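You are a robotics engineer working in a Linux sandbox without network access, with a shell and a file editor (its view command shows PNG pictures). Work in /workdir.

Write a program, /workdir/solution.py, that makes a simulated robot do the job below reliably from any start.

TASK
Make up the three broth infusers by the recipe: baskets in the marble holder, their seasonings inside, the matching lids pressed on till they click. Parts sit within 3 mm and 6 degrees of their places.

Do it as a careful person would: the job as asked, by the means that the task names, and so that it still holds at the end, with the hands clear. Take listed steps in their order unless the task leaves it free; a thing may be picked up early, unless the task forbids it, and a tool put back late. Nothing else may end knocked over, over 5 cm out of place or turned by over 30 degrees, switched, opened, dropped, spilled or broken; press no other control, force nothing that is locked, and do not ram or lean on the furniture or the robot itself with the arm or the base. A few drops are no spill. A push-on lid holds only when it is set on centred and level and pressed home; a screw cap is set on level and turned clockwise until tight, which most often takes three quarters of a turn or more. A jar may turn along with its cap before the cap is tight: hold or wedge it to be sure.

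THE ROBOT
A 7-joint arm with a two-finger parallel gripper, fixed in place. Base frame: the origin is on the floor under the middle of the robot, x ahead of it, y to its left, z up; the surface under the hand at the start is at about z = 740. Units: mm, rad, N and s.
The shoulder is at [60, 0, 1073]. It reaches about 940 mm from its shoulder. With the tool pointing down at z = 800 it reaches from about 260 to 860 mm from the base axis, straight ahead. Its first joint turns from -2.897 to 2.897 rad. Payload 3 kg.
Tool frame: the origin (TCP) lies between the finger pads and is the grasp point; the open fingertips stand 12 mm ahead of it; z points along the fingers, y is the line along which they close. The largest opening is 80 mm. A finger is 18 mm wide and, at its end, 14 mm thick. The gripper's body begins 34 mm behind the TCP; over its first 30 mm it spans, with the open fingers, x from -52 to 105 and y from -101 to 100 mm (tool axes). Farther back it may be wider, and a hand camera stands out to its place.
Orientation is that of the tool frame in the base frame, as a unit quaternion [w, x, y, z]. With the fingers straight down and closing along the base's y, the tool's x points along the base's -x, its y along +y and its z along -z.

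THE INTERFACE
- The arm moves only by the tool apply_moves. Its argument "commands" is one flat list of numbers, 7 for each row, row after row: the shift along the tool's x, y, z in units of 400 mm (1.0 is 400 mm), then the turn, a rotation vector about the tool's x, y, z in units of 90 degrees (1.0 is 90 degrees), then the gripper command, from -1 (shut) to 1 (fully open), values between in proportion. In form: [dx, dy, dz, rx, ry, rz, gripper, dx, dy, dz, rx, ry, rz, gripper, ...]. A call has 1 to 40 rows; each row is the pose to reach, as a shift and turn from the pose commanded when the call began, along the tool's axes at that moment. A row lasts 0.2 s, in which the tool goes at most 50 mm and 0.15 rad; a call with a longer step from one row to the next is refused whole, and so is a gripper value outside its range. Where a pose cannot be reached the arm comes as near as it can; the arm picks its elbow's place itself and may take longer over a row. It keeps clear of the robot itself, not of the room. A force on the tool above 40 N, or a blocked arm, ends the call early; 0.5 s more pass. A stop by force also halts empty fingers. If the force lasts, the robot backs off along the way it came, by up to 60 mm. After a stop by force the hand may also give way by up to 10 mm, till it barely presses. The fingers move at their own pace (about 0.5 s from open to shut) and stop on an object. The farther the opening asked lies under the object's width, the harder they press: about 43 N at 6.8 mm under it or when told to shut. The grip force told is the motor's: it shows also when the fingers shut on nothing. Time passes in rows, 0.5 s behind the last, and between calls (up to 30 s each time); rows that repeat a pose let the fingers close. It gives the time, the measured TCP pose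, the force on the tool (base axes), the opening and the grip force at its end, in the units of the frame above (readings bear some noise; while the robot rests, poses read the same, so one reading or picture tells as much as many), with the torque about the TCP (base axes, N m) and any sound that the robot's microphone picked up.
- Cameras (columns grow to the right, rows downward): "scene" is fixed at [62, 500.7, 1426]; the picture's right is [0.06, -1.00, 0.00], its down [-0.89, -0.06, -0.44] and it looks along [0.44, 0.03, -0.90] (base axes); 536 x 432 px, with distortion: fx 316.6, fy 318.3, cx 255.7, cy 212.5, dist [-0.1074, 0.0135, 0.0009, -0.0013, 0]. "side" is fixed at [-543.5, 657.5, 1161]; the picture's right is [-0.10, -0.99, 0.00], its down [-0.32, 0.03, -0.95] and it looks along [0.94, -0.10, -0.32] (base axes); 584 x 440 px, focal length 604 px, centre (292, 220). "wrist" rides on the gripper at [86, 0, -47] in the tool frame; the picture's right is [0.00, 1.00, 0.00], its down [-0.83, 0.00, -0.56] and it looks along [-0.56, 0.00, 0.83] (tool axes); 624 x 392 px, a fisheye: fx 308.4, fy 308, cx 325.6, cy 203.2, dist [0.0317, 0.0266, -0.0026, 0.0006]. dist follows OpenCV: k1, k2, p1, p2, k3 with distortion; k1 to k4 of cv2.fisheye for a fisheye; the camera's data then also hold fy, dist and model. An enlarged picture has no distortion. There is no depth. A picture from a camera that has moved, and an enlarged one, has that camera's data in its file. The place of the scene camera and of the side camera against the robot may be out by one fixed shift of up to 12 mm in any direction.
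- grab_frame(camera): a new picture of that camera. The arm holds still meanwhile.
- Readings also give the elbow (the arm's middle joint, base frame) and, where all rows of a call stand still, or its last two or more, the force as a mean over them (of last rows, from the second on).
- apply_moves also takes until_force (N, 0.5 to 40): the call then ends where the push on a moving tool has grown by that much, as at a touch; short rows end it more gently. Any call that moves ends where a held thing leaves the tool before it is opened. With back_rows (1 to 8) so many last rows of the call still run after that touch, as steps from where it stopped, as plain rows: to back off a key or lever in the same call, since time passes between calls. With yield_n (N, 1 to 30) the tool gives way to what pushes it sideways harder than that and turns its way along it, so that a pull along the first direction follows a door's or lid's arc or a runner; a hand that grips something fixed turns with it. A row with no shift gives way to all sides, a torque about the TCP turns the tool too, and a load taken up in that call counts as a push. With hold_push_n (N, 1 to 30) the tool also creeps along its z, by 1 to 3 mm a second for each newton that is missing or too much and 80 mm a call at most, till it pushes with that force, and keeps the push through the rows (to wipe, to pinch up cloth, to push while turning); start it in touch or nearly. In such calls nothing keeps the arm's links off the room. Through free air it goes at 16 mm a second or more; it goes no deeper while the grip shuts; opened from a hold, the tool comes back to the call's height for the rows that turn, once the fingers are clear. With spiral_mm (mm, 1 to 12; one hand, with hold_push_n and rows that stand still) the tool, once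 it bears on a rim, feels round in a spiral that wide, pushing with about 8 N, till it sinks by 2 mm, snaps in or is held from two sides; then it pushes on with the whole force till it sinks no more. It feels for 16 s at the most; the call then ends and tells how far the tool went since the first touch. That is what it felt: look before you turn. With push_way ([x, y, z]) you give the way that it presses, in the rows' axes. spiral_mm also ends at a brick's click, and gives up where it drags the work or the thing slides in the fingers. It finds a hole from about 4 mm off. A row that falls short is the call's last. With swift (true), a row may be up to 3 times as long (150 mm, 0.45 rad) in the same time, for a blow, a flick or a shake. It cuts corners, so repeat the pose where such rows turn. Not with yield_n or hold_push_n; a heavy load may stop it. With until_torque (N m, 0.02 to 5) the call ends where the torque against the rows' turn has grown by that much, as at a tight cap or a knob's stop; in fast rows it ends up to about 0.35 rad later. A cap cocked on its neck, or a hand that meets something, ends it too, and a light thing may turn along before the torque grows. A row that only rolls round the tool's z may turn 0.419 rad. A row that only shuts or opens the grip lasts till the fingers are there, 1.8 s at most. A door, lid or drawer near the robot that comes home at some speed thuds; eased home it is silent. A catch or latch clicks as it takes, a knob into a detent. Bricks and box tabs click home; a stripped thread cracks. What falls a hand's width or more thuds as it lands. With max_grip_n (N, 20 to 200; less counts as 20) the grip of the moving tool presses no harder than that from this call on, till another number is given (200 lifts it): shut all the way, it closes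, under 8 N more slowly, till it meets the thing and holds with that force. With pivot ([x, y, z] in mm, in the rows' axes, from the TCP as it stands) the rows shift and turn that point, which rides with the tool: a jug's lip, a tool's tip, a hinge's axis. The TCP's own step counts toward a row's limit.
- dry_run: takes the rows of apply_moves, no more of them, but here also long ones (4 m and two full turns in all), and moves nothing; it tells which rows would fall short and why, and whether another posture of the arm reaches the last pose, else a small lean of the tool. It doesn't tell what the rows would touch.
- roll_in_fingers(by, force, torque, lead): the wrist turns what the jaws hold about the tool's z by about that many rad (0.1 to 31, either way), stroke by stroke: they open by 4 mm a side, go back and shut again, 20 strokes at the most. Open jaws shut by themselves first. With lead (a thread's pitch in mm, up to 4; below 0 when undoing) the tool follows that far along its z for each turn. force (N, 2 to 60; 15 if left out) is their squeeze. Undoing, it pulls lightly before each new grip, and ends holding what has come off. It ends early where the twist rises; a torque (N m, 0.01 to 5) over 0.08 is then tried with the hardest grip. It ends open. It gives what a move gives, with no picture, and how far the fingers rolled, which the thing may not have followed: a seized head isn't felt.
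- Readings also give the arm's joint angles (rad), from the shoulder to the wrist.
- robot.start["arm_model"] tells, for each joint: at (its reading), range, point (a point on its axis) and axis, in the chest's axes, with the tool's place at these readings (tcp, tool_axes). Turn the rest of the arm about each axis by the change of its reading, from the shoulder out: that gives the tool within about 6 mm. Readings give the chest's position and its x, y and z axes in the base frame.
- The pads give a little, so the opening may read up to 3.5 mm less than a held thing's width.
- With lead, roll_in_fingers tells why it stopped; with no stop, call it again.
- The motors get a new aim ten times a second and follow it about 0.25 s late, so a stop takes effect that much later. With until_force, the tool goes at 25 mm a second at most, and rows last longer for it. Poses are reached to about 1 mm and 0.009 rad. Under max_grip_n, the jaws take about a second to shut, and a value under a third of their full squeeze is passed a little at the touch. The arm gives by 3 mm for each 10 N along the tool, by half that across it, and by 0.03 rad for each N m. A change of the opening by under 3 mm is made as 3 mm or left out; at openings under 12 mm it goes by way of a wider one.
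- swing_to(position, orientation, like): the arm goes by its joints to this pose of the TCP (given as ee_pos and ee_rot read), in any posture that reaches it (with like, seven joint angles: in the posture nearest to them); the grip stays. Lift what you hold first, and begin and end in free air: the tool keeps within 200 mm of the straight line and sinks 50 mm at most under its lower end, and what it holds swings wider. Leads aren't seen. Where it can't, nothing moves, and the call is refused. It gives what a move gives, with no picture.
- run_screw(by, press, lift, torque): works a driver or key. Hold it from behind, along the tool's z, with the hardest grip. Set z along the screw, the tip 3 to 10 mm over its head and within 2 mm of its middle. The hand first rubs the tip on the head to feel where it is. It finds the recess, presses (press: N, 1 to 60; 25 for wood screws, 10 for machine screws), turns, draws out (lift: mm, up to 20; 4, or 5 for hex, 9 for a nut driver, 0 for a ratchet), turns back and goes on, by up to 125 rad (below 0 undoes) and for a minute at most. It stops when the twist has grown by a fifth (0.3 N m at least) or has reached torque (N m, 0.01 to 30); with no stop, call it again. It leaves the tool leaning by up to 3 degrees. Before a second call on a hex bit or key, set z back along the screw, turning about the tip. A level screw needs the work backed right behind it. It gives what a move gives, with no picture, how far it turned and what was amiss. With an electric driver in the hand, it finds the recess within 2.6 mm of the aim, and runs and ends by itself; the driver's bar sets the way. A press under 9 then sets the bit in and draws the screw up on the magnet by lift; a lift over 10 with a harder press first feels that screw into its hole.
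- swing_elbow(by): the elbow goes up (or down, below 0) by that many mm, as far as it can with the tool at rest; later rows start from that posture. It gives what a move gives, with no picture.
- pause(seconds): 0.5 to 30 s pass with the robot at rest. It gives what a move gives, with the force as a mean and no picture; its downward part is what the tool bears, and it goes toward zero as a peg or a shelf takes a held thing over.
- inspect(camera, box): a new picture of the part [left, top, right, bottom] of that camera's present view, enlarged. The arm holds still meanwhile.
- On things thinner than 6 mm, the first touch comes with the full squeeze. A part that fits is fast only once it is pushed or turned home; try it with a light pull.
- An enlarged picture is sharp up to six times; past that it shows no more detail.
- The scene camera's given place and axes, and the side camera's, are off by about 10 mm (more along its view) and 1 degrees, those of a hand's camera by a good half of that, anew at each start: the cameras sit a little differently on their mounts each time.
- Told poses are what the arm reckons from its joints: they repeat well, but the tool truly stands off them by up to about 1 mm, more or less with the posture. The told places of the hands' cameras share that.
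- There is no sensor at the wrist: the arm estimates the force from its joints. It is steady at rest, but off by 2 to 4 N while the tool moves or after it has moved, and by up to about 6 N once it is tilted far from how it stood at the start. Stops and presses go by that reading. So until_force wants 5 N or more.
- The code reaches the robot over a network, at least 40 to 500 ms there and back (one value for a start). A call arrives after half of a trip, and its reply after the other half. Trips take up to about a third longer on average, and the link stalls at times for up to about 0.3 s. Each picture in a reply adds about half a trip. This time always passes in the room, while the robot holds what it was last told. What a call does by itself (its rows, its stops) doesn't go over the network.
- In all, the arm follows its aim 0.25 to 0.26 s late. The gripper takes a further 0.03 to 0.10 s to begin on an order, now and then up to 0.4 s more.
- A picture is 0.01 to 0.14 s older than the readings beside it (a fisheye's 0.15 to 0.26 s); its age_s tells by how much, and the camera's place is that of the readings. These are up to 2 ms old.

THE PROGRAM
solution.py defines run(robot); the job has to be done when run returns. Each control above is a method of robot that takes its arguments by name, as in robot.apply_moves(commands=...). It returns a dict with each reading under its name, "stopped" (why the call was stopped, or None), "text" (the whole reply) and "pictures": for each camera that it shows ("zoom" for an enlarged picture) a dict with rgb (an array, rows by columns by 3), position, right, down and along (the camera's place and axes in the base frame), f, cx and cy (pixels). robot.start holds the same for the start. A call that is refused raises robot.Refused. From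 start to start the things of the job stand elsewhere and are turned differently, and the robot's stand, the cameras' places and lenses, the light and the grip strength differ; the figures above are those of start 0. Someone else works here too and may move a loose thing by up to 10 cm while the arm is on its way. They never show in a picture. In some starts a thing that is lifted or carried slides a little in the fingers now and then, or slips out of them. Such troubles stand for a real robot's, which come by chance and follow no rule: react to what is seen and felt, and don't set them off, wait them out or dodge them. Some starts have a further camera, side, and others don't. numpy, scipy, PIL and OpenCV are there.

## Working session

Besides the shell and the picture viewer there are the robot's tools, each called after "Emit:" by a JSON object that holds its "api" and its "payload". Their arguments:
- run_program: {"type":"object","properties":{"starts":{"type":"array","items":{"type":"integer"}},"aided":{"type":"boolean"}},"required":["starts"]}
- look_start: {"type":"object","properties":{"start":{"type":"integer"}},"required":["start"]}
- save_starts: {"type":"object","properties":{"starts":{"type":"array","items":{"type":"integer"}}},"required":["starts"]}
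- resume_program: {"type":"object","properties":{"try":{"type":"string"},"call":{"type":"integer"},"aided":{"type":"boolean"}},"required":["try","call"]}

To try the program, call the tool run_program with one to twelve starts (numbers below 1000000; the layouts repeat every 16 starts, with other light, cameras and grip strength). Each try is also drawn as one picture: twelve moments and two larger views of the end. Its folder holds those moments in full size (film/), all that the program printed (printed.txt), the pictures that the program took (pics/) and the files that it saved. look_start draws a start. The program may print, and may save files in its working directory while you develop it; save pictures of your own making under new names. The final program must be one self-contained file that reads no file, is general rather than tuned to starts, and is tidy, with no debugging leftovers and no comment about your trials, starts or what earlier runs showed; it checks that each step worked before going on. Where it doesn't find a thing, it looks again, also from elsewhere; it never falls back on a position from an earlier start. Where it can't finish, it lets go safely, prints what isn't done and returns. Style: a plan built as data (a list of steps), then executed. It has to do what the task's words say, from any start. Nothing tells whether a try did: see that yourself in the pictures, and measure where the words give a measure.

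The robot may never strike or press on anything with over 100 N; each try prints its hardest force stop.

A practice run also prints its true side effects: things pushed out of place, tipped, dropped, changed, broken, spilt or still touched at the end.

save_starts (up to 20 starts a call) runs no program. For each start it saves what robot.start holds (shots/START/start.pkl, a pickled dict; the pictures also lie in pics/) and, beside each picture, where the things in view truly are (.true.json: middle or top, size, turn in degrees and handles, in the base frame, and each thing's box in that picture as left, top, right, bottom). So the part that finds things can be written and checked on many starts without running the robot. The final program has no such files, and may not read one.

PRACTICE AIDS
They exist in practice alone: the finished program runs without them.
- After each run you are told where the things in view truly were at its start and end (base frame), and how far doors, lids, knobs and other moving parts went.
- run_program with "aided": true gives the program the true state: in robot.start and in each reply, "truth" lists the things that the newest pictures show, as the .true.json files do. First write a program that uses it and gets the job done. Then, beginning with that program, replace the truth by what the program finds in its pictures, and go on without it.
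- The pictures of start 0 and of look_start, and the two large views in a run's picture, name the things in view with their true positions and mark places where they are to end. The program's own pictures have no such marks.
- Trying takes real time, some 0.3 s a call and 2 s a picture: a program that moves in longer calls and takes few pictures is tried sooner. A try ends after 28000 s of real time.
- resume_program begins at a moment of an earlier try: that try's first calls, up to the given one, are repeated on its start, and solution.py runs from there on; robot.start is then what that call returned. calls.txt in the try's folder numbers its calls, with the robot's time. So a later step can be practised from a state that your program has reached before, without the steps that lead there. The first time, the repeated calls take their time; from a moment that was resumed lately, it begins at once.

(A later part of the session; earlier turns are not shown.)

```bash
cd /workdir && cat src/70_space.py && cat plan.py
```

```text
# ---------------------------------------------------------------- what stands where, and ways past it

@dataclass(eq=False)
class Thing:
    """A loose thing: at is the middle of a seasoning, or of the top of a basket's or lid's rim."""
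    kind: str
    colour: str
    at: np.ndarray
    heading: float = 0.0
    misfit: float = 0.0

    @property
    def name(self):
        return self.kind, self.colour

    @property
    def width(self):
        """What the fingers span."""
        return {"basket": 2 * RIMS["basket"][0][0], "lid": KNOB_WIDTH}.get(self.kind) or SEASONINGS[self.kind][1][1]

    @property
    def jaws(self):
        """The opening with which the fingers go round it."""
        return self.width + 17

    @property
    def height(self):
        """How far at lies over the foot."""
        return RIM_HEIGHT.get(self.kind) or SEASONINGS[self.kind][1][2] / 2

    @property
    def period(self):
        """The least turn after which it looks the same; a small one for round things."""
        shape, (length, width, _), _ = SEASONINGS.get(self.kind, ("drum", (0, 0, 0), None))
        return np.pi if length > width else np.pi / 2 if shape == "block" else np.pi / 12

    @property
    def tiers(self):
        """Upright cylinders that cover it: radius, and top over at."""
        if self.kind in SEASONINGS:
            return [(np.hypot(*SEASONINGS[self.kind][1][:2]) / 2 - 1, self.height + 2)]
        return [(RIMS[self.kind][0][0], 0.0)] + [(KNOB_WIDTH / 2, KNOB_HEIGHT)] * (self.kind == "lid")

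    @property
    def foot(self):
        return self.at + circle(16) * self.tiers[0][0] - up(self.height)

    def overlaps(self, other):
        return apart(self.at, other.at) < max(self.tiers[0][0], other.tiers[0][0], 12.0)


@dataclass
class Held:
    """A thing in the fingers: with the tool at grip, it is upright at its place."""
    thing: Thing
    grip: Pose

    @property
    def load(self):
        """Its foot in the tool frame."""
        return self.grip.local(self.thing.foot)

    def pose_for(self, place, yaw):
        lean = rotation(up(yaw - self.grip.yaw))[:2, :2] @ self.grip.lean
        return Pose.putting(self.grip.local(self.thing.at), place, yaw, lean)

    def askew(self, yaw, heading):
        """How far from the heading the thing lies when the tool has that yaw."""
        turns = 2 * np.pi / self.thing.period
        return abs(wrap((self.thing.heading + yaw - self.grip.yaw - heading) * turns)) / turns


class Room:
    """The kit on the table."""

    def __init__(self, holder):
        self.holder = Slab(holder, HOLDER_U, HOLDER_V)
        self.card = self.board = None
        self.clutter = cKDTree(np.zeros((0, 3)))
        self.loose, self.baskets, self.lids = [], {}, {}

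    def well(self, colour):
        """Where the top of that basket's rim belongs."""
        return self.holder.frame.world([WELL_U[colour], 0, WELL_FLOOR + RIM_HEIGHT["basket"] - HOLDER_TOP])

    def lid_place(self, colour):
        return self.baskets[colour].at + up(RIMS["lid"][0][1])

    def rest(self, view, point, height):
        """Where a thing seen at the point stands, given the point's height over its foot.
        None if what is seen there is the card or clutter."""
        seen = view.level(point, np.arange(TABLE, TABLE + 260, 3)[:, None])
        under = self.card.frame.local(seen)
        if (self.card.covers(seen) & (under[:, 2] * np.tan(CARD_LEAN) < under[:, 1]) & (seen[:, 2] > point[2] - 8)).any():
            return None
        for basket in self.baskets.values():
            place = view.level(point, basket.at[2] + height)
            if apart(place, basket.at) < 22:
                return place
        for slab in (self.holder, self.board):
            place = slab and view.level(point, slab.frame.origin[2] + height)
            if slab and slab.covers(place):
                return place
        return None if self.clutter.query(seen)[0].min() < 3 else view.level(point, TABLE + height)

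    def may_be_food(self, view, place):
        """Whether what is seen at the place is near the board or the holder, and neither a label nor in a basket."""
        if not self.board or not (self.board.covers(place, 100) or self.holder.covers(place, 250)):
            return False
        aside = self.holder.frame.local(view.level(place, HOLDER_TOP)) - [0, LABEL_V, 0]
        for colour, u in WELL_U.items():
            if (np.abs(aside - [u, 0, 0]) < LABEL_HALF + 1).all() and tint(view.colours(place[None, None]), colour) > 0.2:
                return False
        return all(apart(view.level(place, basket.at[2]), basket.at) > 28 for basket in self.baskets.values())

    def chart(self, without=None):
        frame, half, cell = self.holder.frame, np.array([700.0, 460.0]), 2.0
        cells = frame.grid(half, cell)
        heights = np.full(cells.shape[:2], TABLE, np.float32)
        for slab in filter(None, (self.board, self.holder)):
            heights[slab.covers(cells)] = slab.frame.origin[2]
        if self.card:
            under = self.card.covers(cells, 3.0)
            heights[under] = TABLE + np.maximum(self.card.frame.local(cells[under])[:, 1], 3) / np.tan(CARD_LEAN)
        chart = Chart(frame, half, cell, heights, self.clutter)
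        for thing in (*self.loose, *self.baskets.values(), *self.lids.values()):
            for radius, top in thing.tiers if thing is not without else ():
                row, column = chart.cells(thing.at)
                window = np.s_[max(row - 20, 0):row + 21, max(column - 20, 0):column + 21]
                np.maximum(heights[window], thing.at[2] + top, out=heights[window],
                           where=apart(cells[window], thing.at) <= radius)
        chart.layers = [cv2.dilate(heights, disc(margin / cell)) + margin for margin in MARGINS]
        return chart


@dataclass
class Chart:
    """The heights of the kit on the table, copies of them swollen by each of the margins, and the clutter's points."""
    frame: Frame
    half: np.ndarray
    cell: float
    heights: np.ndarray
    clutter: cKDTree
    layers: list = None

    def cells(self, points):
        u, v = np.moveaxis(np.round((self.frame.local(points)[..., :2] + self.half) / self.cell).astype(int), -1, 0)
        return np.clip(v, 0, self.heights.shape[0] - 1), np.clip(u, 0, self.heights.shape[1] - 1)

    def clearance(self, poses, points):
        """The largest of the margins that the tool frame points keep in all the poses."""
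        places = np.vstack([pose.world(points) for pose in poses])
        cells, gap = self.cells(places), self.clutter.query(places, distance_upper_bound=MARGINS[-1])[0].min()
        return max([0.0] + [margin for margin, layer in zip(MARGINS, self.layers)
                            if margin <= gap and (places[:, 2] >= layer[cells]).all()])

    def cramp(self, pose, opening):
        """A cost for how tight a pose is for the arm and the hand; infinite where it can't be taken."""
        if not pose.reachable():
            return np.inf
        body = self.clearance([pose], BODY_POINTS)
        if body < MARGINS[1] or not self.clearance([pose], np.vstack(finger_points(opening))):
            return np.inf
        return 12 / body + max(0.0, pose.posture()[0] - 690) / 25

    def route(self, start, goal, opening, load, shunned):
        """The corners of a short, low way. load are points of a held thing; it isn't carried over the shunned places."""
        low, high = sorted((start.at[2], goal.at[2]))
        detours = [None] + [end.at + way * reach for end in (start, goal) for way in circle(10) for reach in (75, 150)]
        ways = [[goal]]
        for z, detour in itertools.product((low, high, high + 30, high + 80, high + 160), detours):
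            first, last = start.raised_to(z), goal.raised_to(max(z, goal.at[2]))
            if detour is None:
                ways.append([first, last, goal])
                continue
            between = first.towards(last, apart(detour, start.at) / (apart(detour, start.at) + apart(detour, goal.at)))
            between.at = np.array([*detour[:2], z])
            ways += [[first, between, last, goal], [first, between, between.raised_to(last.at[2]), last, goal]]
        ways.sort(key=lambda way: sum(np.linalg.norm(b.at - a.at) for a, b in zip([start, *way], way)))
        hand = np.vstack([BODY_POINTS, *finger_points(opening, 10.0), load])
        margin = min(MARGINS[2], self.clearance([start], hand), self.clearance([goal], hand))
        for way in ways:
            poses = [pose for a, b in zip([start, *way], way) for pose in a.line_to(b, 10.0, 0.08)]
            if (all(apart(pose.at, place) > 50 for pose in poses for place in shunned)
                    and self.clearance(poses, hand) >= max(margin, MARGINS[0])
                    and all(pose.reachable() for pose in poses[3:])):
                return way
        return None


def grips(thing):
    """The tool poses from which the pads can close on a thing, each with a cost for its lean."""
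    twists = 0.15 * np.arange(-3, 4) if thing.period > 2 else 0.15 * np.arange(-5, 6) if thing.period > 1 else (0, 0.13)
    floor = thing.at[2] - (0.0 if thing.kind == "lid" else thing.height)
    for tilt, twist in itertools.product(0.1 * np.arange(-9, 9), twists):
        lowest = floor + 2.2 + PAD_HALF * (np.cos(tilt) + abs(np.sin(tilt)))
        middle = np.array([*thing.at[:2], max(lowest, thing.at[2] - RIMS["basket"][0][1] / 2)])
        for yaw in yaws(thing.at, thing.period, thing.heading + twist):
            cost = 2.5 * abs(tilt) + 3 * (tilt > STEEPEST_LOOK) + 3 * abs(twist) * (thing.period > 1)
            yield Pose.putting(up(PAD_MIDDLE), middle, yaw, tilt * unit(yaw)), cost


def cheapest(choices, what):
    """The first of the (choice, cost) pair with the least cost."""
    choice, cost = min(choices, key=lambda pair: pair[1], default=(None, np.inf))
    if cost == np.inf:
        raise Trouble(f"no room to {what}")
    return choice


from dv import *
NAMES={'bouillon cube':'cube','ginger chunk':'ginger','lime chunk':'lime','spring onion chunk':'spring onion','small peeled clove':'garlic','lemongrass chunk':'lemongrass','red cherry pepper':'chilli','carrot chunk':'carrot','mushroom cap':'mushroom','small shallot':'shallot'}
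import os
def world(s):
    T=truth(s); things=[]
    for t in T:
        c=np.array(t['centre'],float); n=t['name']; h=np.radians(t.get('turned',t.get('turn',t.get('yaw_deg',0))))
        if n in NAMES: things.append(Thing(NAMES[n],'',np.r_[c[:2],752+SEASONINGS[NAMES[n]][1][2]/2],h))
        elif 'basket' in n: things.append(Thing('basket',n.split()[0],np.r_[c[:2],795]))
        elif 'lid' in n: things.append(Thing('lid',n.split()[0],np.r_[c[:2],750]))
    F={t.kind:t for t in things}; cls=F['carrot'].at[1]>600
    own=[d for d in sorted(glob.glob(f'runs/*_start*/log.pkl')) if int(d.split('/')[1][:3])>=17 and int(d.split('start')[1].split('/')[0])%16==s and os.path.getsize(d)>2e6]
    run=own[-1].split('/')[1] if own else '017_start4' if cls else '017_start2'
    room=mkroom(loadrun(run))
    if not own:
        a=F['carrot'].heading; mid=(F['carrot'].at+F['ginger'].at)/2
        room.board=Slab(Frame(np.r_[mid[:2],752],a),(-93,93),(-128,128))
    room.loose=things
    return room,bool(own)
def best(room,th):
    ch=room.chart(without=th)
    G=sorted(((cost+ch.cramp(p,th.jaws),i,p) for i,(p,cost) in enumerate(grips(th))))
    return G[0][0],G[0][2],ch,sum(g[0]<1e9 for g in G)
if __name__=='__main__':
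  print(truth(0)[0])
  for s in range(16):
    room,own=world(s); out=[]
    for st in PLAN:
        c=[t for t in room.loose if t.name==(st.kind,st.colour if st.kind in RIMS else '')]
        if not c: continue
        th=min(c,key=lambda t:apart(t.at,room.holder.frame.origin))
        cst,p,ch,n=best(room,th); room.loose.remove(th)
        if cst>2.6: out.append(f"{th.kind}{th.colour[:1]} r{apart(th.at,SHOULDER):.0f} c{cst:.1f} n{n}"+(f" y{p.yaw-azimuth(p.at):.1f} t{p.tilt:.1f} m{ch.clearance([p],BODY_POINTS):.0f}" if n else ''))
    print(s,'*'*own,' | '.join(out))
```

```bash
cd /workdir && cat src/80_cook.py
```

```text
# ---------------------------------------------------------------- looking and handling

class Cook:
    """Looks round the table and carries out the steps."""

    def __init__(self, robot):
        self.robot, self.arm = robot, Arm(robot)
        self.mount, self.white, self.room = np.zeros(6), None, None
        self.wanted = [(step.kind, step.colour if step.kind in RIMS else "") for step in PLAN]
        self.held = self.taken = self.last_seen = None
        self.well_poses, self.insides, self.clicked = {}, {}, set()

    # ------------------------------------------------------------ looking

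    def look(self):
        view = View(self.robot.grab_frame(camera="wrist")["pictures"]["wrist"], self.mount)
        if self.mount.any():
            for points in finger_points(self.arm.opening, 10.0):
                view.hide(self.arm.pose.world(points))
        return view

    def look_from(self, pose):
        self.arm.go(pose, settle=3)
        return self.look()

    def viewpoint(self, target, height, tilts=(-0.55,)):
        """The pose that has the camera as nearly straight over the target as the arm can get."""
        chart, outward, choices = self.room.chart(), unit(azimuth(target)), []
        for pull, tilt, yaw in itertools.product(range(0, 240, 30), tilts, yaws(target, np.pi / 6, self.arm.aim.yaw)):
            pose = Pose.putting(CAMERA_AT, target + [*(-pull * outward), height], yaw, tilt * unit(yaw) + pull / height / 2 * outward)
            choices.append((pose, pull / 20 + chart.cramp(pose, OPEN) + 0.3 * pose.turn_to(self.arm.aim)))
        return cheapest(choices, "look")

    def look_down(self, target, height):
        self.travel(self.viewpoint(target, height), self.room.chart(), OPEN)
        return self.look()

    def look_at_well(self, colour):
        """A close picture of a well, each time from the same pose."""
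        if colour not in self.well_poses:
            self.well_poses[colour] = self.viewpoint(self.room.well(colour), 150, (-0.55, -0.35))
        self.travel(self.well_poses[colour], self.room.chart(), OPEN)
        return self.look()

    def find_holder(self):
        start = azimuth(self.arm.aim.at)
        for turn in (0.0, -0.6, -1.2, 0.6):
            heading = start + turn
            holder = spot_holder(self.look_from(Pose(np.r_[SHOULDER[:2] + 430 * unit(heading), 1080], heading)))
            if holder:
                return holder
        raise Trouble("the holder is not to be seen")

    def calibrate(self, holder):
        """Pictures the holder from all round, which fixes both its place and the camera's. Returns the pictures."""
        views, frames = [], []
        for target, turn, tilt, distance in HOLDER_VIEWS:
            yaw = holder.angle + np.pi / 2 + turn
            pose = Pose.putting(CAMERA_AT + distance * CAMERA_AXES[:, 2], holder.world(target), yaw, tilt * unit(yaw))
            view = self.look_from(pose) if pose.reachable() else None
            rough = view and spot_holder(view)
            if rough:
                views.append(view)
                frames.append(fit_holder(view, rough, (8, 4)))
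        if len(views) < 4:
            raise Trouble("the holder is not to be seen well enough")
        for _ in range(2):
            mount, holder = calibrate(views, frames)
            frames = [fit_holder(view, holder, (4, 3)) for view in views]
        self.mount, self.room = mount, Room(holder)
        marble = holder.world([[[u, v, 0] for u in (-132, -46, 46, 132) for v in range(-28, 40, 4)]])
        self.white = np.nanmedian(np.vstack([view.colours(marble) for view in views]), (0, 1))
        return views

    def survey(self):
        """Finds the holder, the card, the board and the loose things."""
        views = self.calibrate(self.find_holder())
        room = self.room
        room.card = find_card(views, room.holder.frame)
        if not room.card:
            raise Trouble("the recipe card is not to be seen")
        for lookout in self.lookouts():
            view = self.look_down(lookout, 340)
            board = None if room.board else find_board(view, self.white)
            room.board = room.board or board
            self.notice(view, lookout, 260)
            if board:
                beyond = 1.5 * board.frame.origin - 0.5 * room.holder.frame.origin
                self.note_clutter([view, self.look_down(beyond, 340)])
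            if room.board and len(room.loose) >= len(self.wanted):
                return
        if not room.board:
            raise Trouble("the board is not to be seen")

    def lookouts(self):
        return [self.room.holder.frame.world([u, v, TABLE - HOLDER_TOP]) for u, v in LOOKOUTS]

    def note_clutter(self, views):
        room = self.room
        sheet = on_card(*np.meshgrid(np.linspace(-CARD_WIDTH - 5, 5, 20), np.linspace(-5, CARD_LENGTH, 20)))
        known = [room.card.frame.world(sheet.reshape(-1, 3)),
                 *(slab.frame.world(box_points((slab.u, slab.v, (TABLE - slab.frame.origin[2], 0)), 20))
                   for slab in (room.holder, room.board)),
                 *(np.vstack([thing.foot, thing.foot + up(thing.height + 10)]) for thing in room.loose)]
        for view, points in itertools.product(views, known):
            view.hide(points)
        room.clutter = cKDTree(find_clutter(views, self.white, room.board.frame.origin, 360))

    def sightings(self, view, middle, reach):
        """The things still wanted that a picture shows round the middle."""
        room = self.room
        for kind, colour in {name for name in self.wanted if name[0] in RIMS}:
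            for guess in spot_rims(view, kind, colour, np.array([*middle[:2], TABLE + RIM_HEIGHT[kind]]), reach):
                guess = room.rest(view, guess, RIM_HEIGHT[kind])
                top, share = (None, 0) if guess is None else fit_rim(view, kind, colour, guess, 5.0)
                if share > 0.7 and np.linalg.norm(top - view.level(top, guess[2])) < 0.07 * np.linalg.norm(top - view.at):
                    yield Thing(kind, colour, view.level(top, guess[2]), misfit=1 - share)
        for kind, guess in spot_seasonings(view, self.white, np.array([*middle[:2], BOARD_TOP + 8]), reach):
            guess = room.rest(view, guess, SEASONINGS[kind][1][2] / 2)
            if (kind, "") in self.wanted and guess is not None and room.may_be_food(view, guess):
                found = fit_seasoning(view, self.white, kind, guess)
                if found:
                    yield Thing(kind, "", *found)

    def notice(self, view, middle, reach):
        """Brings the list of loose things up to date with a picture. Returns those seen in it."""
        known, seen, kept = self.room.loose, list(self.sightings(view, middle, reach)), []
        doubts = {thing: thing.misfit - 0.5 * any(other.name == thing.name and thing.overlaps(other) for other in known)
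                  for thing in seen}
        for thing in known:
            if apart(thing.at, middle) > reach - 10 or np.isnan(view.colours(thing.foot[None] + up(thing.height))).any():
                doubts[thing] = thing.misfit + 0.5
        for thing in sorted(doubts, key=doubts.get):
            alike = sum(other.name == thing.name for other in kept)
            if alike < self.wanted.count(thing.name) and not any(map(thing.overlaps, kept)):
                kept.append(thing)
        self.room.loose = kept
        return seen

    def locate(self, kind, colour):
        """The known things of that kind; if there are none, looks for them, first where one was lost."""
        places = self.lookouts()
        if self.last_seen is not None:
            lost = np.array([*self.last_seen[:2], TABLE])
            places = [lost, *(lost + 110 * circle(3)), *sorted(places, key=lambda place: apart(place, lost))]
        for place in [None, *places]:
            if place is not None:
                self.notice(self.look_down(place, 370), place, 260)
            known = [thing for thing in self.room.loose if thing.name == (kind, colour)]
            if known:
                return known
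        raise Trouble(f"the {kind} is not to be seen")

    # ------------------------------------------------------------ moving and gripping

    def travel(self, goal, chart, jaws=None, shunned=()):
        arm = self.arm
        load = self.held.load if self.held else np.zeros((0, 3))
        way = chart.route(arm.aim, goal, max(jaws or 0.0, arm.opening), load, shunned)
        if not way:
            raise Trouble("no clear way")
        arm.raise_elbow()
        arm.go(*way, jaws=jaws, step=25.0 if self.held else 45.0, settle=3)

    def approach(self, kind, colour):
        """Hovers over a thing till a picture from there confirms its place. Returns it with the pose to grip it."""
        arm, room, seen = self.arm, self.room, []
        for _ in range(6):
            thing = min(self.locate(kind, colour),
                        key=lambda thing: (thing not in seen, apart(thing.at, room.holder.frame.origin)))
            self.last_seen, chart = thing.at, room.chart(without=thing)
            grip = cheapest(((pose, cost + chart.cramp(pose, thing.jaws) + 0.25 * pose.turn_to(arm.aim))
                             for pose, cost in grips(thing)), f"grip the {kind}")
            hover = grip.shifted(up(HOVER)) if grip.tilt < STEEPEST_LOOK else self.viewpoint(thing.at, 170)
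            if thing in seen and np.linalg.norm(hover.at - arm.aim.at) < 15 and hover.turn_to(arm.aim) < 0.4:
                return Held(thing, grip)
            self.travel(hover, room.chart(), thing.jaws if grip.tilt < STEEPEST_LOOK else OPEN)
            seen = self.notice(self.look(), thing.at, 90)
        raise Trouble(f"the {kind} can't be made out from close by")

    def fetch(self, kind, colour):
        arm, held = self.arm, self.approach(kind, colour)
        self.travel(held.grip.shifted(up(HOVER)), self.room.chart(), held.thing.jaws)
        self.room.loose.remove(held.thing)
        limit = 200.0 if kind in SOFT else 20.0 if kind in SEASONINGS else 40.0
        arm.go(held.grip, step=5.0, settle=2, until_force=8.0, max_grip_n=limit)
        self.held = self.taken = held
        if kind in SOFT:
            arm.pinch(held.thing.width)
        else:
            arm.go(arm.aim, jaws=0.0)
        self.check_grip()
        arm.go(held.grip.shifted(up(HOVER)), step=12.0)

    def check_grip(self):
        if not (self.arm.gripping and abs(self.arm.opening - self.held.thing.width) < 9):
            raise Trouble(f"the {self.held.thing.kind} is not in the fingers")

    def carry(self, place, hover, heading=None):
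        """Takes the held thing to that height over the place. Returns the tool's yaw for setting it down."""
        yaw = self.yaw_for(place, heading)
        self.haul(self.held.pose_for(place + up(hover), yaw), place)
        return yaw

    def yaw_for(self, place, heading=None):
        held, chart, choices = self.held, self.room.chart(), []
        for yaw in yaws(place, np.pi / 12, held.grip.yaw):
            pose = held.pose_for(place, yaw)
            askew = 0.0 if heading is None else held.askew(yaw, heading)
            choices.append((yaw, chart.cramp(pose, held.thing.width + 14) + 0.25 * pose.turn_to(self.arm.aim) + askew))
        return cheapest(choices, f"set the {held.thing.kind} down")

    def haul(self, goal, place):
        """Travels with the held thing, but not over any open basket other than one at the place."""
        shunned = [basket.at for colour, basket in self.room.baskets.items()
                   if colour not in self.room.lids and apart(basket.at, place) > 30]
        self.travel(goal, self.room.chart(), shunned=shunned)
        self.check_grip()

    def show_lid(self, place):
        """Holds the lid near the place, where the camera sees nothing of its colour behind it."""
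        held, room, yaw = self.held, self.room, self.yaw_for(place)
        label = room.holder.frame.world(box_points(np.c_[-LABEL_HALF, LABEL_HALF], 10) + [WELL_U[held.thing.colour], LABEL_V, 0])
        alike = np.vstack([label, place + 30 * circle(24), place + 30 * circle(24) - up(15)])
        chart, choices = room.chart(), []
        for aside in np.vstack([reach * circle(12) for reach in (50, 70, 90, 110, 130)]):
            spot = place + aside + up(45)
            pose = held.pose_for(spot, yaw)
            camera = pose.world(CAMERA_AT)
            behind = camera + (alike - camera) * (spot[2] - camera[2]) / (alike[:, 2:] - camera[2])
            if (apart(behind, spot).min() > 40 and chart.clearance([pose], held.load) > MARGINS[1]
                    and all(apart(pose.at, basket.at) > 60 for colour, basket in room.baskets.items() if colour not in room.lids)):
                choices.append((pose, (apart(spot, place) + 0.3 * apart(spot, self.arm.aim.at)) / 40 + chart.cramp(pose, KNOB_WIDTH)))
        self.haul(cheapest(choices, "look at the lid"), place)

    def measure_held(self):
        """Sees how the basket or lid now sits in the fingers."""
        thing, pose = self.held.thing, self.arm.pose
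        expected = pose.world(self.held.grip.local(thing.at))
        top, slant, share = fit_held(self.look(), thing.kind, thing.colour, expected, pose)
        print("   held", (top - expected).round(1), np.degrees(slant).round(1), round(share, 2))
        if share > 0.45:
            upright = rotation(-slant) if np.linalg.norm(slant) > 0.05 else np.eye(3)
            self.held = Held(Thing(thing.kind, thing.colour, pose.at + upright @ (top - pose.at)),
                             Pose.of(pose.at, upright @ pose.axes, pose.yaw))

    def release(self):
        arm = self.arm
        arm.move(arm.aim, jaws=max(arm.opening, self.held.thing.width if self.held else 0) + 12, settle=1)
        self.held = None
        arm.go(arm.aim.shifted(up(HOVER)), step=15.0)

    def recover(self):
        """Puts back what is still held, and lifts the hand clear."""
        arm = self.arm
        if self.held and arm.gripping:
            try:
                arm.go(arm.aim.shifted(up(20)), step=10.0)
                place, yaw = self.taken.thing.at, self.taken.grip.yaw
                self.travel(self.held.pose_for(place + up(HOVER), yaw), self.room.chart())
            except Trouble as trouble:
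                print(f"The {self.held.thing.kind} goes down where it is: {trouble}.")
            foot = arm.aim.world(self.held.load)[:, 2].min()
            if arm.gripping:
                arm.move(arm.aim.shifted(up(TABLE - 2 - foot)), step=5.0, until_force=6.0)
        if self.held:
            self.last_seen = arm.aim.at
            self.release()
        arm.move(arm.aim.raised_to(max(arm.aim.at[2], TABLE + 100)), step=15.0)

    # ------------------------------------------------------------ the steps and their checks

    def seat(self, step):
        arm, well, depth = self.arm, self.room.well(step.colour), HOLDER_TOP - WELL_FLOOR
        self.fetch(step.kind, step.colour)
        for _ in range(3):
            yaw = self.carry(well, depth + 16)
            if self.held.grip.tilt < STEEPEST_LOOK:
                self.measure_held()
            seated = self.held.pose_for(well, yaw)
            arm.go(seated.shifted(up(depth + 6)), step=6.0, settle=2)
            arm.sink_to(seated, 5.0)
            print("   seat dz", (arm.pose.at - seated.at).round(1))
            if arm.pose.at[2] < seated.at[2] + 5:
                return self.release()
            arm.go(seated.shifted(up(depth + 16)), step=6.0)
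        raise Trouble("the basket does not go into its well")

    def seated(self, step):
        """Whether the basket is in its well. Notes its place and how it looks inside."""
        well, view = self.room.well(step.colour), self.look_at_well(step.colour)
        top, share = fit_rim(view, "basket", step.colour, well, 4.0)
        print("   basket", self.room.holder.frame.local(top).round(1), round(share, 2))
        if share < 0.7 or apart(top, well) > 3 or abs(top[2] - well[2]) > 7:
            return False
        self.room.baskets[step.colour] = Thing("basket", step.colour, view.level(top, well[2]))
        self.insides[step.colour] = inside(view, self.white, view.level(top, well[2]))
        return True

    def add(self, step):
        arm, holder = self.arm, self.room.holder.frame
        self.fetch(step.kind, "")
        corner = Frame(self.room.baskets[step.colour].at, holder.angle).world([*np.multiply(step.corner, 7.0), 0])
        place = corner + up(self.held.thing.height + 0.3)
        yaw = self.carry(place, 18, holder.angle + np.pi / 2)
        arm.go(self.held.pose_for(place, yaw), step=5.0, settle=2, until_force=8.0)
        self.release()

    def added(self, step):
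        before = self.insides[step.colour]
        if not self.seated(step):
            raise Trouble(f"the {step.colour} basket has left its well")
        print("   changed", changed_area(before, self.insides[step.colour]))
        return changed_area(before, self.insides[step.colour]) > 60

    def press(self, step):
        arm, place = self.arm, self.room.lid_place(step.colour)
        self.fetch(step.kind, step.colour)
        for _ in range(3):
            self.show_lid(place)
            self.measure_held()
            closed = self.held.pose_for(place, self.carry(place, 25))
            arm.go(closed.shifted(up(12)), step=6.0, settle=2)
            if arm.press_home(closed):
                self.clicked.add(step.colour)
                return self.release()
            arm.go(closed.shifted(up(25)), step=6.0)
        raise Trouble("the lid does not click")

    def pressed(self, step):
        if step.colour not in self.clicked:
            return False
        place = self.room.lid_place(step.colour)
        top, share = fit_rim(self.look_at_well(step.colour), "lid", step.colour, place, 4.0)
        print("   lid", (top - place).round(1), round(share, 2))
        if share < 0.7 or apart(top, place) > 3:
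            return False
        self.room.lids[step.colour] = Thing("lid", step.colour, place)
        return True

    def carry_out(self, step):
        """Tries a step till its check is passed. Returns whether it was."""
        do, check = {"seat": (self.seat, self.seated), "add": (self.add, self.added),
                     "press": (self.press, self.pressed)}[step.action]
        for _ in range(ATTEMPTS):
            self.taken = None
            try:
                do(step)
            except Trouble as trouble:
                print(f"Could not {step}: {trouble}.")
                self.recover()
            if self.taken and check(step):
                self.wanted.pop(0)
                return True
        return False


def run(robot):
    cook, steps = Cook(robot), list(PLAN)
    try:
        cook.survey()
        while steps and cook.carry_out(steps[0]):
            steps.pop(0)
    except (Trouble, robot.Refused) as trouble:
        print(f"Stopped: {trouble}.")
    cook.recover()
    for step in steps:
        print(f"Not done: {step}.")
```

```bash
cd /workdir && cat src/30_view.py src/40_fit.py src/45_holder.py src/50_parts.py
```

```text
# ---------------------------------------------------------------- pictures

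class View:
    """A picture of the hand camera. mount corrects the told camera pose (mm, then 1/300 rad)."""

    def __init__(self, picture, mount):
        self.picture = picture
        self.rgb = picture["rgb"].astype(np.float32)
        self.lens = np.array([[picture["f"], 0, picture["cx"]], [0, picture["fy"], picture["cy"]], [0, 0, 1]])
        left, _, right = np.linalg.svd(np.stack([picture["right"], picture["down"], picture["along"]], 1))
        self.told_axes, self.told_at = left @ right, np.array(picture["position"], float)
        self.correct(mount)

    def correct(self, mount):
        self.axes = self.told_axes @ rotation(mount[3:] / 300)
        self.at = self.told_at + self.told_axes @ mount[:3]

    def project(self, points):
        seen = (points - self.at) @ self.axes
        off = np.hypot(seen[..., 0], seen[..., 1]) + 1e-9
        angle = np.minimum(np.arctan2(off, seen[..., 2]), 1.5)
        scale = angle * np.polyval([*self.picture["dist"][::-1], 1], angle ** 2) / off
        return seen[..., :2] * scale[..., None] * self.lens.diagonal()[:2] + self.lens[:2, 2]

    def rays(self, pixels):
        flat = cv2.fisheye.undistortPoints(np.array(pixels, float)[:, None], self.lens, np.array(self.picture["dist"]))
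        rays = np.c_[flat[:, 0], np.ones(len(flat))] @ self.axes.T
        return rays / np.linalg.norm(rays, axis=1, keepdims=True)

    def level(self, point, z):
        """Where the line of sight through the point has the height z."""
        return self.at + (point - self.at) * (z - self.at[2]) / (point[..., 2:] - self.at[2])

    def hide(self, points):
        """Blanks out the part of the picture that the points span."""
        hull = cv2.convexHull(np.round(self.project(points)).astype(np.int32))
        mask = cv2.fillConvexPoly(np.zeros(self.rgb.shape[:2], np.uint8), hull, 1)
        self.rgb[cv2.dilate(mask, disc(3)) > 0] = np.nan

    def sample(self, pixels):
        """Colours at a 2-d array of pixels; NaN where there is no picture."""
        pixels = np.clip(pixels, -1e4, 1e4).astype(np.float32)
        return cv2.remap(self.rgb, pixels[..., 0], pixels[..., 1], cv2.INTER_LINEAR, borderValue=(np.nan,) * 3)

    def colours(self, places):
        return self.sample(self.project(places))

    def plan(self, middle, reach, cell):
        """The picture laid out on a level square round the middle: the cells' places and colours."""
        places = Frame(middle).grid((reach, reach), cell)
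        return places, self.colours(places)


def tint(rgb, colour):
    """About 1 on plastic of that colour, in light or shade, and 0 or less elsewhere."""
    r, g, b = np.moveaxis(rgb, -1, 0)
    if colour == "red":
        lead = 2.2 * (r - g - np.abs(g - b))
    elif colour == "yellow":
        lead = 3.2 * (np.minimum(0.85 * r, 1.15 * g) - b)
    else:
        lead = 4.0 * (g - 1.15 * np.maximum(r, 0.8 * b))
    return lead / (r + g + b + 20)


def shades(colours, white):
    logs = np.log((colours + 4) / (white + 4))
    return np.stack([logs[..., 0] - logs[..., 1], logs[..., 2] - logs[..., 1], logs.mean(-1)], -1)


def classify(colours, white):
    """For each cell the name of the seasoning or ground with the nearest shade; "" for none."""
    known = {**{kind: shade for kind, (_, _, shade) in SEASONINGS.items()}, **GROUNDS}
    seen = shades(colours, white)
    spreads = [[*[0.05 + 0.2 * np.hypot(*shade[:2])] * 2, 0.45] for shade in known.values()]
    misses = np.stack([(((seen - shade) / spread) ** 2).sum(-1) for shade, spread in zip(known.values(), spreads)])
    return np.where(misses.min(0) < 9, np.array(list(known))[np.nan_to_num(misses).argmin(0)], "")


def disc(radius):
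    size = 2 * int(round(radius)) + 1
    return cv2.getStructuringElement(cv2.MORPH_ELLIPSE, (size, size))


def blobs(mask, least, most):
    """Masks of the connected patches whose number of cells lies between the two limits."""
    count, labels, stats, _ = cv2.connectedComponentsWithStats(mask.astype(np.uint8))
    return [labels == k for k in range(1, count) if least <= stats[k, cv2.CC_STAT_AREA] <= most]


# ---------------------------------------------------------------- fitting outlines

@dataclass
class Outline:
    """Points on the edge of a coloured patch, with the directions out of the patch and along its edge."""
    points: np.ndarray
    outward: np.ndarray
    along: np.ndarray
    colour: str


@dataclass
class Trace:
    """Where an outline lies in a picture: edge pixels, their normals, which of them were seen and how many could be."""
    view: View
    pixels: np.ndarray
    normals: np.ndarray
    seen: np.ndarray
    in_view: int

    @classmethod
    def near(cls, view, outline, reach):
        pixels = view.project(outline.points)
        normals = (view.project(outline.points + 0.1 * outline.along) - pixels)[:, ::-1] * [1, -1]
        side = np.sign(((view.project(outline.points + 0.1 * outline.outward) - pixels) * normals).sum(1))
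        normals *= (side / (np.linalg.norm(normals, axis=1) + 1e-9))[:, None]
        steps = np.arange(-reach - 2, reach + 2.01, 0.5)
        profile = tint(view.sample(pixels[:, None] + normals[:, None] * steps[:, None]), outline.colour)
        fading, fall = (np.nan_to_num(-gaussian_filter1d(np.clip(profile, 0, most), 2.0, axis=1, order=1, mode="nearest"))
                        for most in (0.45, 1.6))
        inside = steps[fading.argmax(1), None] - steps
        peak = np.clip((fall * (np.abs(inside - 1) <= 1.5)).argmax(1), 1, len(steps) - 2)
        before, at, after = (fall[np.arange(len(peak)), peak + k] for k in (-1, 0, 1))
        offset = steps[peak] + 0.25 * np.clip((before - after) / (before - 2 * at + after - 1e-9), -2, 2)
        return cls(view, pixels + normals * offset[:, None], normals, fading.max(1) > 0.03, np.isfinite(profile).all(1).sum())

    def misses(self, outline):
        """How many pixels the outline lies outside the edge."""
        return ((self.view.project(outline.points) - self.pixels) * self.normals).sum(1)[self.seen]


def softened(misses):
    """Misses for a least squares fit in which those well over 1 count little."""
    return np.sign(misses) * np.sqrt(np.log1p(misses ** 2))


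def fit(view, model, guess, play, reaches):
    """Fits model(values) -> outlines to a picture, searching ever nearer (in pixels). play is how far each
    guess may be off. Returns the values and the share of the outline in view that lies on an edge."""
    def misses(trial):
        return np.concatenate([trace.misses(outline) for trace, outline in zip(traces, model(guess + trial * play))])

    change = np.zeros(len(guess))
    for reach in reaches:
        traces = [Trace.near(view, outline, reach) for outline in model(guess + change * play)]
        if sum(trace.seen.sum() for trace in traces) < 12:
            return guess, 0.0
        change = least_squares(lambda trial: np.r_[softened(misses(trial) / max(1.0, reach / 4)), 2 * trial],
                               change, max_nfev=25).x
    possible = sum(max(trace.in_view, 0.6 * len(trace.seen)) for trace in traces)
    return guess + change * play, min(1.0, (np.abs(misses(change)) < 2.0).sum() / possible)


# ---------------------------------------------------------------- the holder

def spot_holder(view):
    """The holder's rough frame: from a yellow patch, the way along which the labels' plain ends line up."""
    places, colours = view.plan(np.array([*view.at[:2], HOLDER_TOP]), 750, 3.0)
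    ends = np.array([[[u + 92 + side * along, v, 0] for along in (28, 33, 38) for v in (-2, 5, 12)]
                     for u in WELL_U.values() for side in (-1, 1)])
    best, most = None, 0.45
    for blob in blobs(tint(colours, "yellow") > 0.4, 1800 / 9, 4200 / 9):
        tries = [(Frame(places[blob].mean(0), angle), scale)
                 for angle in np.radians(np.arange(0, 360)) for scale in (0.95, 0.975, 1.0, 1.025, 1.05)]
        seen = view.colours(np.array([frame.world(ends * scale).reshape(-1, 3) for frame, scale in tries]))
        seen = seen.reshape(len(tries), 3, 2, -1, 3)
        shares = np.stack([np.clip(tint(seen[:, k], colour), 0, 0.8).mean(-1) for k, colour in enumerate(WELL_U)], 1)
        scores = np.nan_to_num(shares.min((1, 2)) + shares.mean((1, 2))) / 2
        if scores.max() > most:
            frame, scale = tries[scores.argmax()]
            best, most = Frame(frame.world([92 * scale, -LABEL_V, 0]), wrap(frame.angle)), scores.max()
    return best


def label_outlines(holder):
    outward = np.repeat([[1.0, 0, 0], [-1, 0, 0], [0, 1, 0], [0, -1, 0]], 14, axis=0)
    along = np.cross(up(1), outward)
    edge = (outward + np.tile(np.linspace(-0.9, 0.9, 14), 4)[:, None] * along) * LABEL_HALF
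    turn = rotation(up(holder.angle)).T
    return [Outline(holder.world(edge + [u, LABEL_V, 0.3]), outward @ turn, along @ turn, colour)
            for colour, u in WELL_U.items()]


def fit_holder(view, rough, reaches):
    """The holder's frame in one picture."""
    values, _ = fit(view, lambda values: label_outlines(Frame(values[:3], values[3])),
                    np.r_[rough.origin, rough.angle], np.array([20.0, 20.0, 20.0, 0.2]), reaches)
    return Frame(values[:3], values[3])


def calibrate(views, frames):
    """The camera's mount and the holder's frame that explain all pictures at once, given its frame in each.
    The last three values are how far each colour bleeds over its edge."""
    traces = [[Trace.near(view, outline, 3) for outline in label_outlines(frame)] for view, frame in zip(views, frames)]

    def cost(values, scale):
        outlines = label_outlines(Frame(values[:3], values[3] / 100))
        for view in views:
            view.correct(values[4:10])
        misses = [trace.misses(outline) + bleed for row in traces for trace, outline, bleed in zip(row, outlines, values[10:])]
        return np.r_[softened(np.concatenate(misses) / scale) * scale, 8 * (values[2] - HOLDER_TOP), values[4:] / 5]

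    values = np.r_[frames[0].origin, frames[0].angle * 100, np.zeros(9)]
    for scale in (30.0, 1.0):
        values = least_squares(cost, values, args=(scale,), max_nfev=30).x
    return values[4:10], Frame(values[:3], values[3] / 100)


# ---------------------------------------------------------------- baskets and lids

def wall_outline(view, colour, top, axes, outward, radius, depth, side):
    """The silhouette of a round wall in the given directions from its axis."""
    edge = top + radius * outward
    facing = side * ((view.at - edge) * outward).sum(1) > 0
    return Outline(edge - depth * np.outer(facing, axes[:, 2]), side * outward, np.cross(axes[:, 2], outward), colour)


def rim_outlines(view, kind, colour, top, axes):
    """The silhouette of a basket's band or a lid's disc, given the middle of its top and its axes."""
    return [wall_outline(view, colour, top, axes, circle(60) @ axes.T, *wall) for wall in RIMS[kind]]


def search_reaches(view, place, play):
    pixel = np.linalg.norm(place - view.at) / view.lens[0, 0]
    return [max(3.0, reach / pixel) for reach in (play, play / 2, play / 4, 1.0)]


def fit_rim(view, kind, colour, top, play):
    """The middle of an upright rim's top, from a guess that is off by up to play, and the share of it that is seen."""
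    return fit(view, lambda top: rim_outlines(view, kind, colour, top, np.eye(3)),
               top, np.array([2 * play, 2 * play, 6.0]), search_reaches(view, top, play))


def fit_held(view, kind, colour, top, pose):
    """Like fit_rim for a part that may have slid and swung between the pads. Also gives its swing, a rotation vector."""
    across, hinge, along = pose.axes.T
    pivot = top + up(KNOB_HEIGHT - 2 if kind == "lid" else -RIMS["basket"][0][1] / 2)

    def placed(values):
        axes = rotation(values[3] * hinge)
        return pivot + values[:3] @ [across, hinge, along] + axes @ (top - pivot), axes

    def model(values):
        place, axes = placed(values)
        if kind == "basket":
            return rim_outlines(view, kind, colour, place, axes)
        near = wall_outline(view, colour, place, axes, arc(pose.yaw + np.pi, 1.8, 40) @ axes.T, *RIMS[kind][0])
        far = [wall_outline(view, colour, place + rise * axes[:, 2], axes, arc(pose.yaw, 6 / radius, 12) @ axes.T, radius, 0, 1)
               for radius, rise in ((RIMS[kind][0][0], 0.0), (KNOB_WIDTH / 2, KNOB_HEIGHT))]
        return [near, max(far, key=lambda outline: view.project(outline.points)[:, 1].mean())]

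    values, share = fit(view, model, np.zeros(4), np.array([4.0, 1.0, 4.0, 0.3]), search_reaches(view, top, 10.0))
    return placed(values)[0], values[3] * hinge, share


def spot_rims(view, kind, colour, middle, reach):
    """Likely places of a rim of that kind and colour, at the height of the middle, the best first."""
    places, colours = view.plan(middle - up(RIMS[kind][0][1] / 2), reach + 42, 1.5)
    coloured = np.clip(np.nan_to_num(tint(colours, colour)), 0, 0.8).astype(np.float32)
    radius = np.hypot(*np.mgrid[-42:42.1:1.5, -42:42.1:1.5])
    zones = {"basket": ((25, 30, 1), (0, 16, -1), (36, 42, -0.5)), "lid": ((0, 16, 0.5), (16, 28, 0.5), (33, 40, -1))}
    kernel = sum(weight * zone / zone.sum() for low, high, weight in zones[kind]
                 for zone in [(low <= radius) & (radius <= high)])
    score = cv2.filter2D(coloured, -1, kernel, borderType=cv2.BORDER_CONSTANT)
    peaks = (score == cv2.dilate(score, np.ones((21, 21)))) & (score > {"basket": 0.15, "lid": 0.45}[kind])
    return [np.r_[place[:2], middle[2]] for place in places[peaks][np.argsort(-score[peaks])[:4]]]
```

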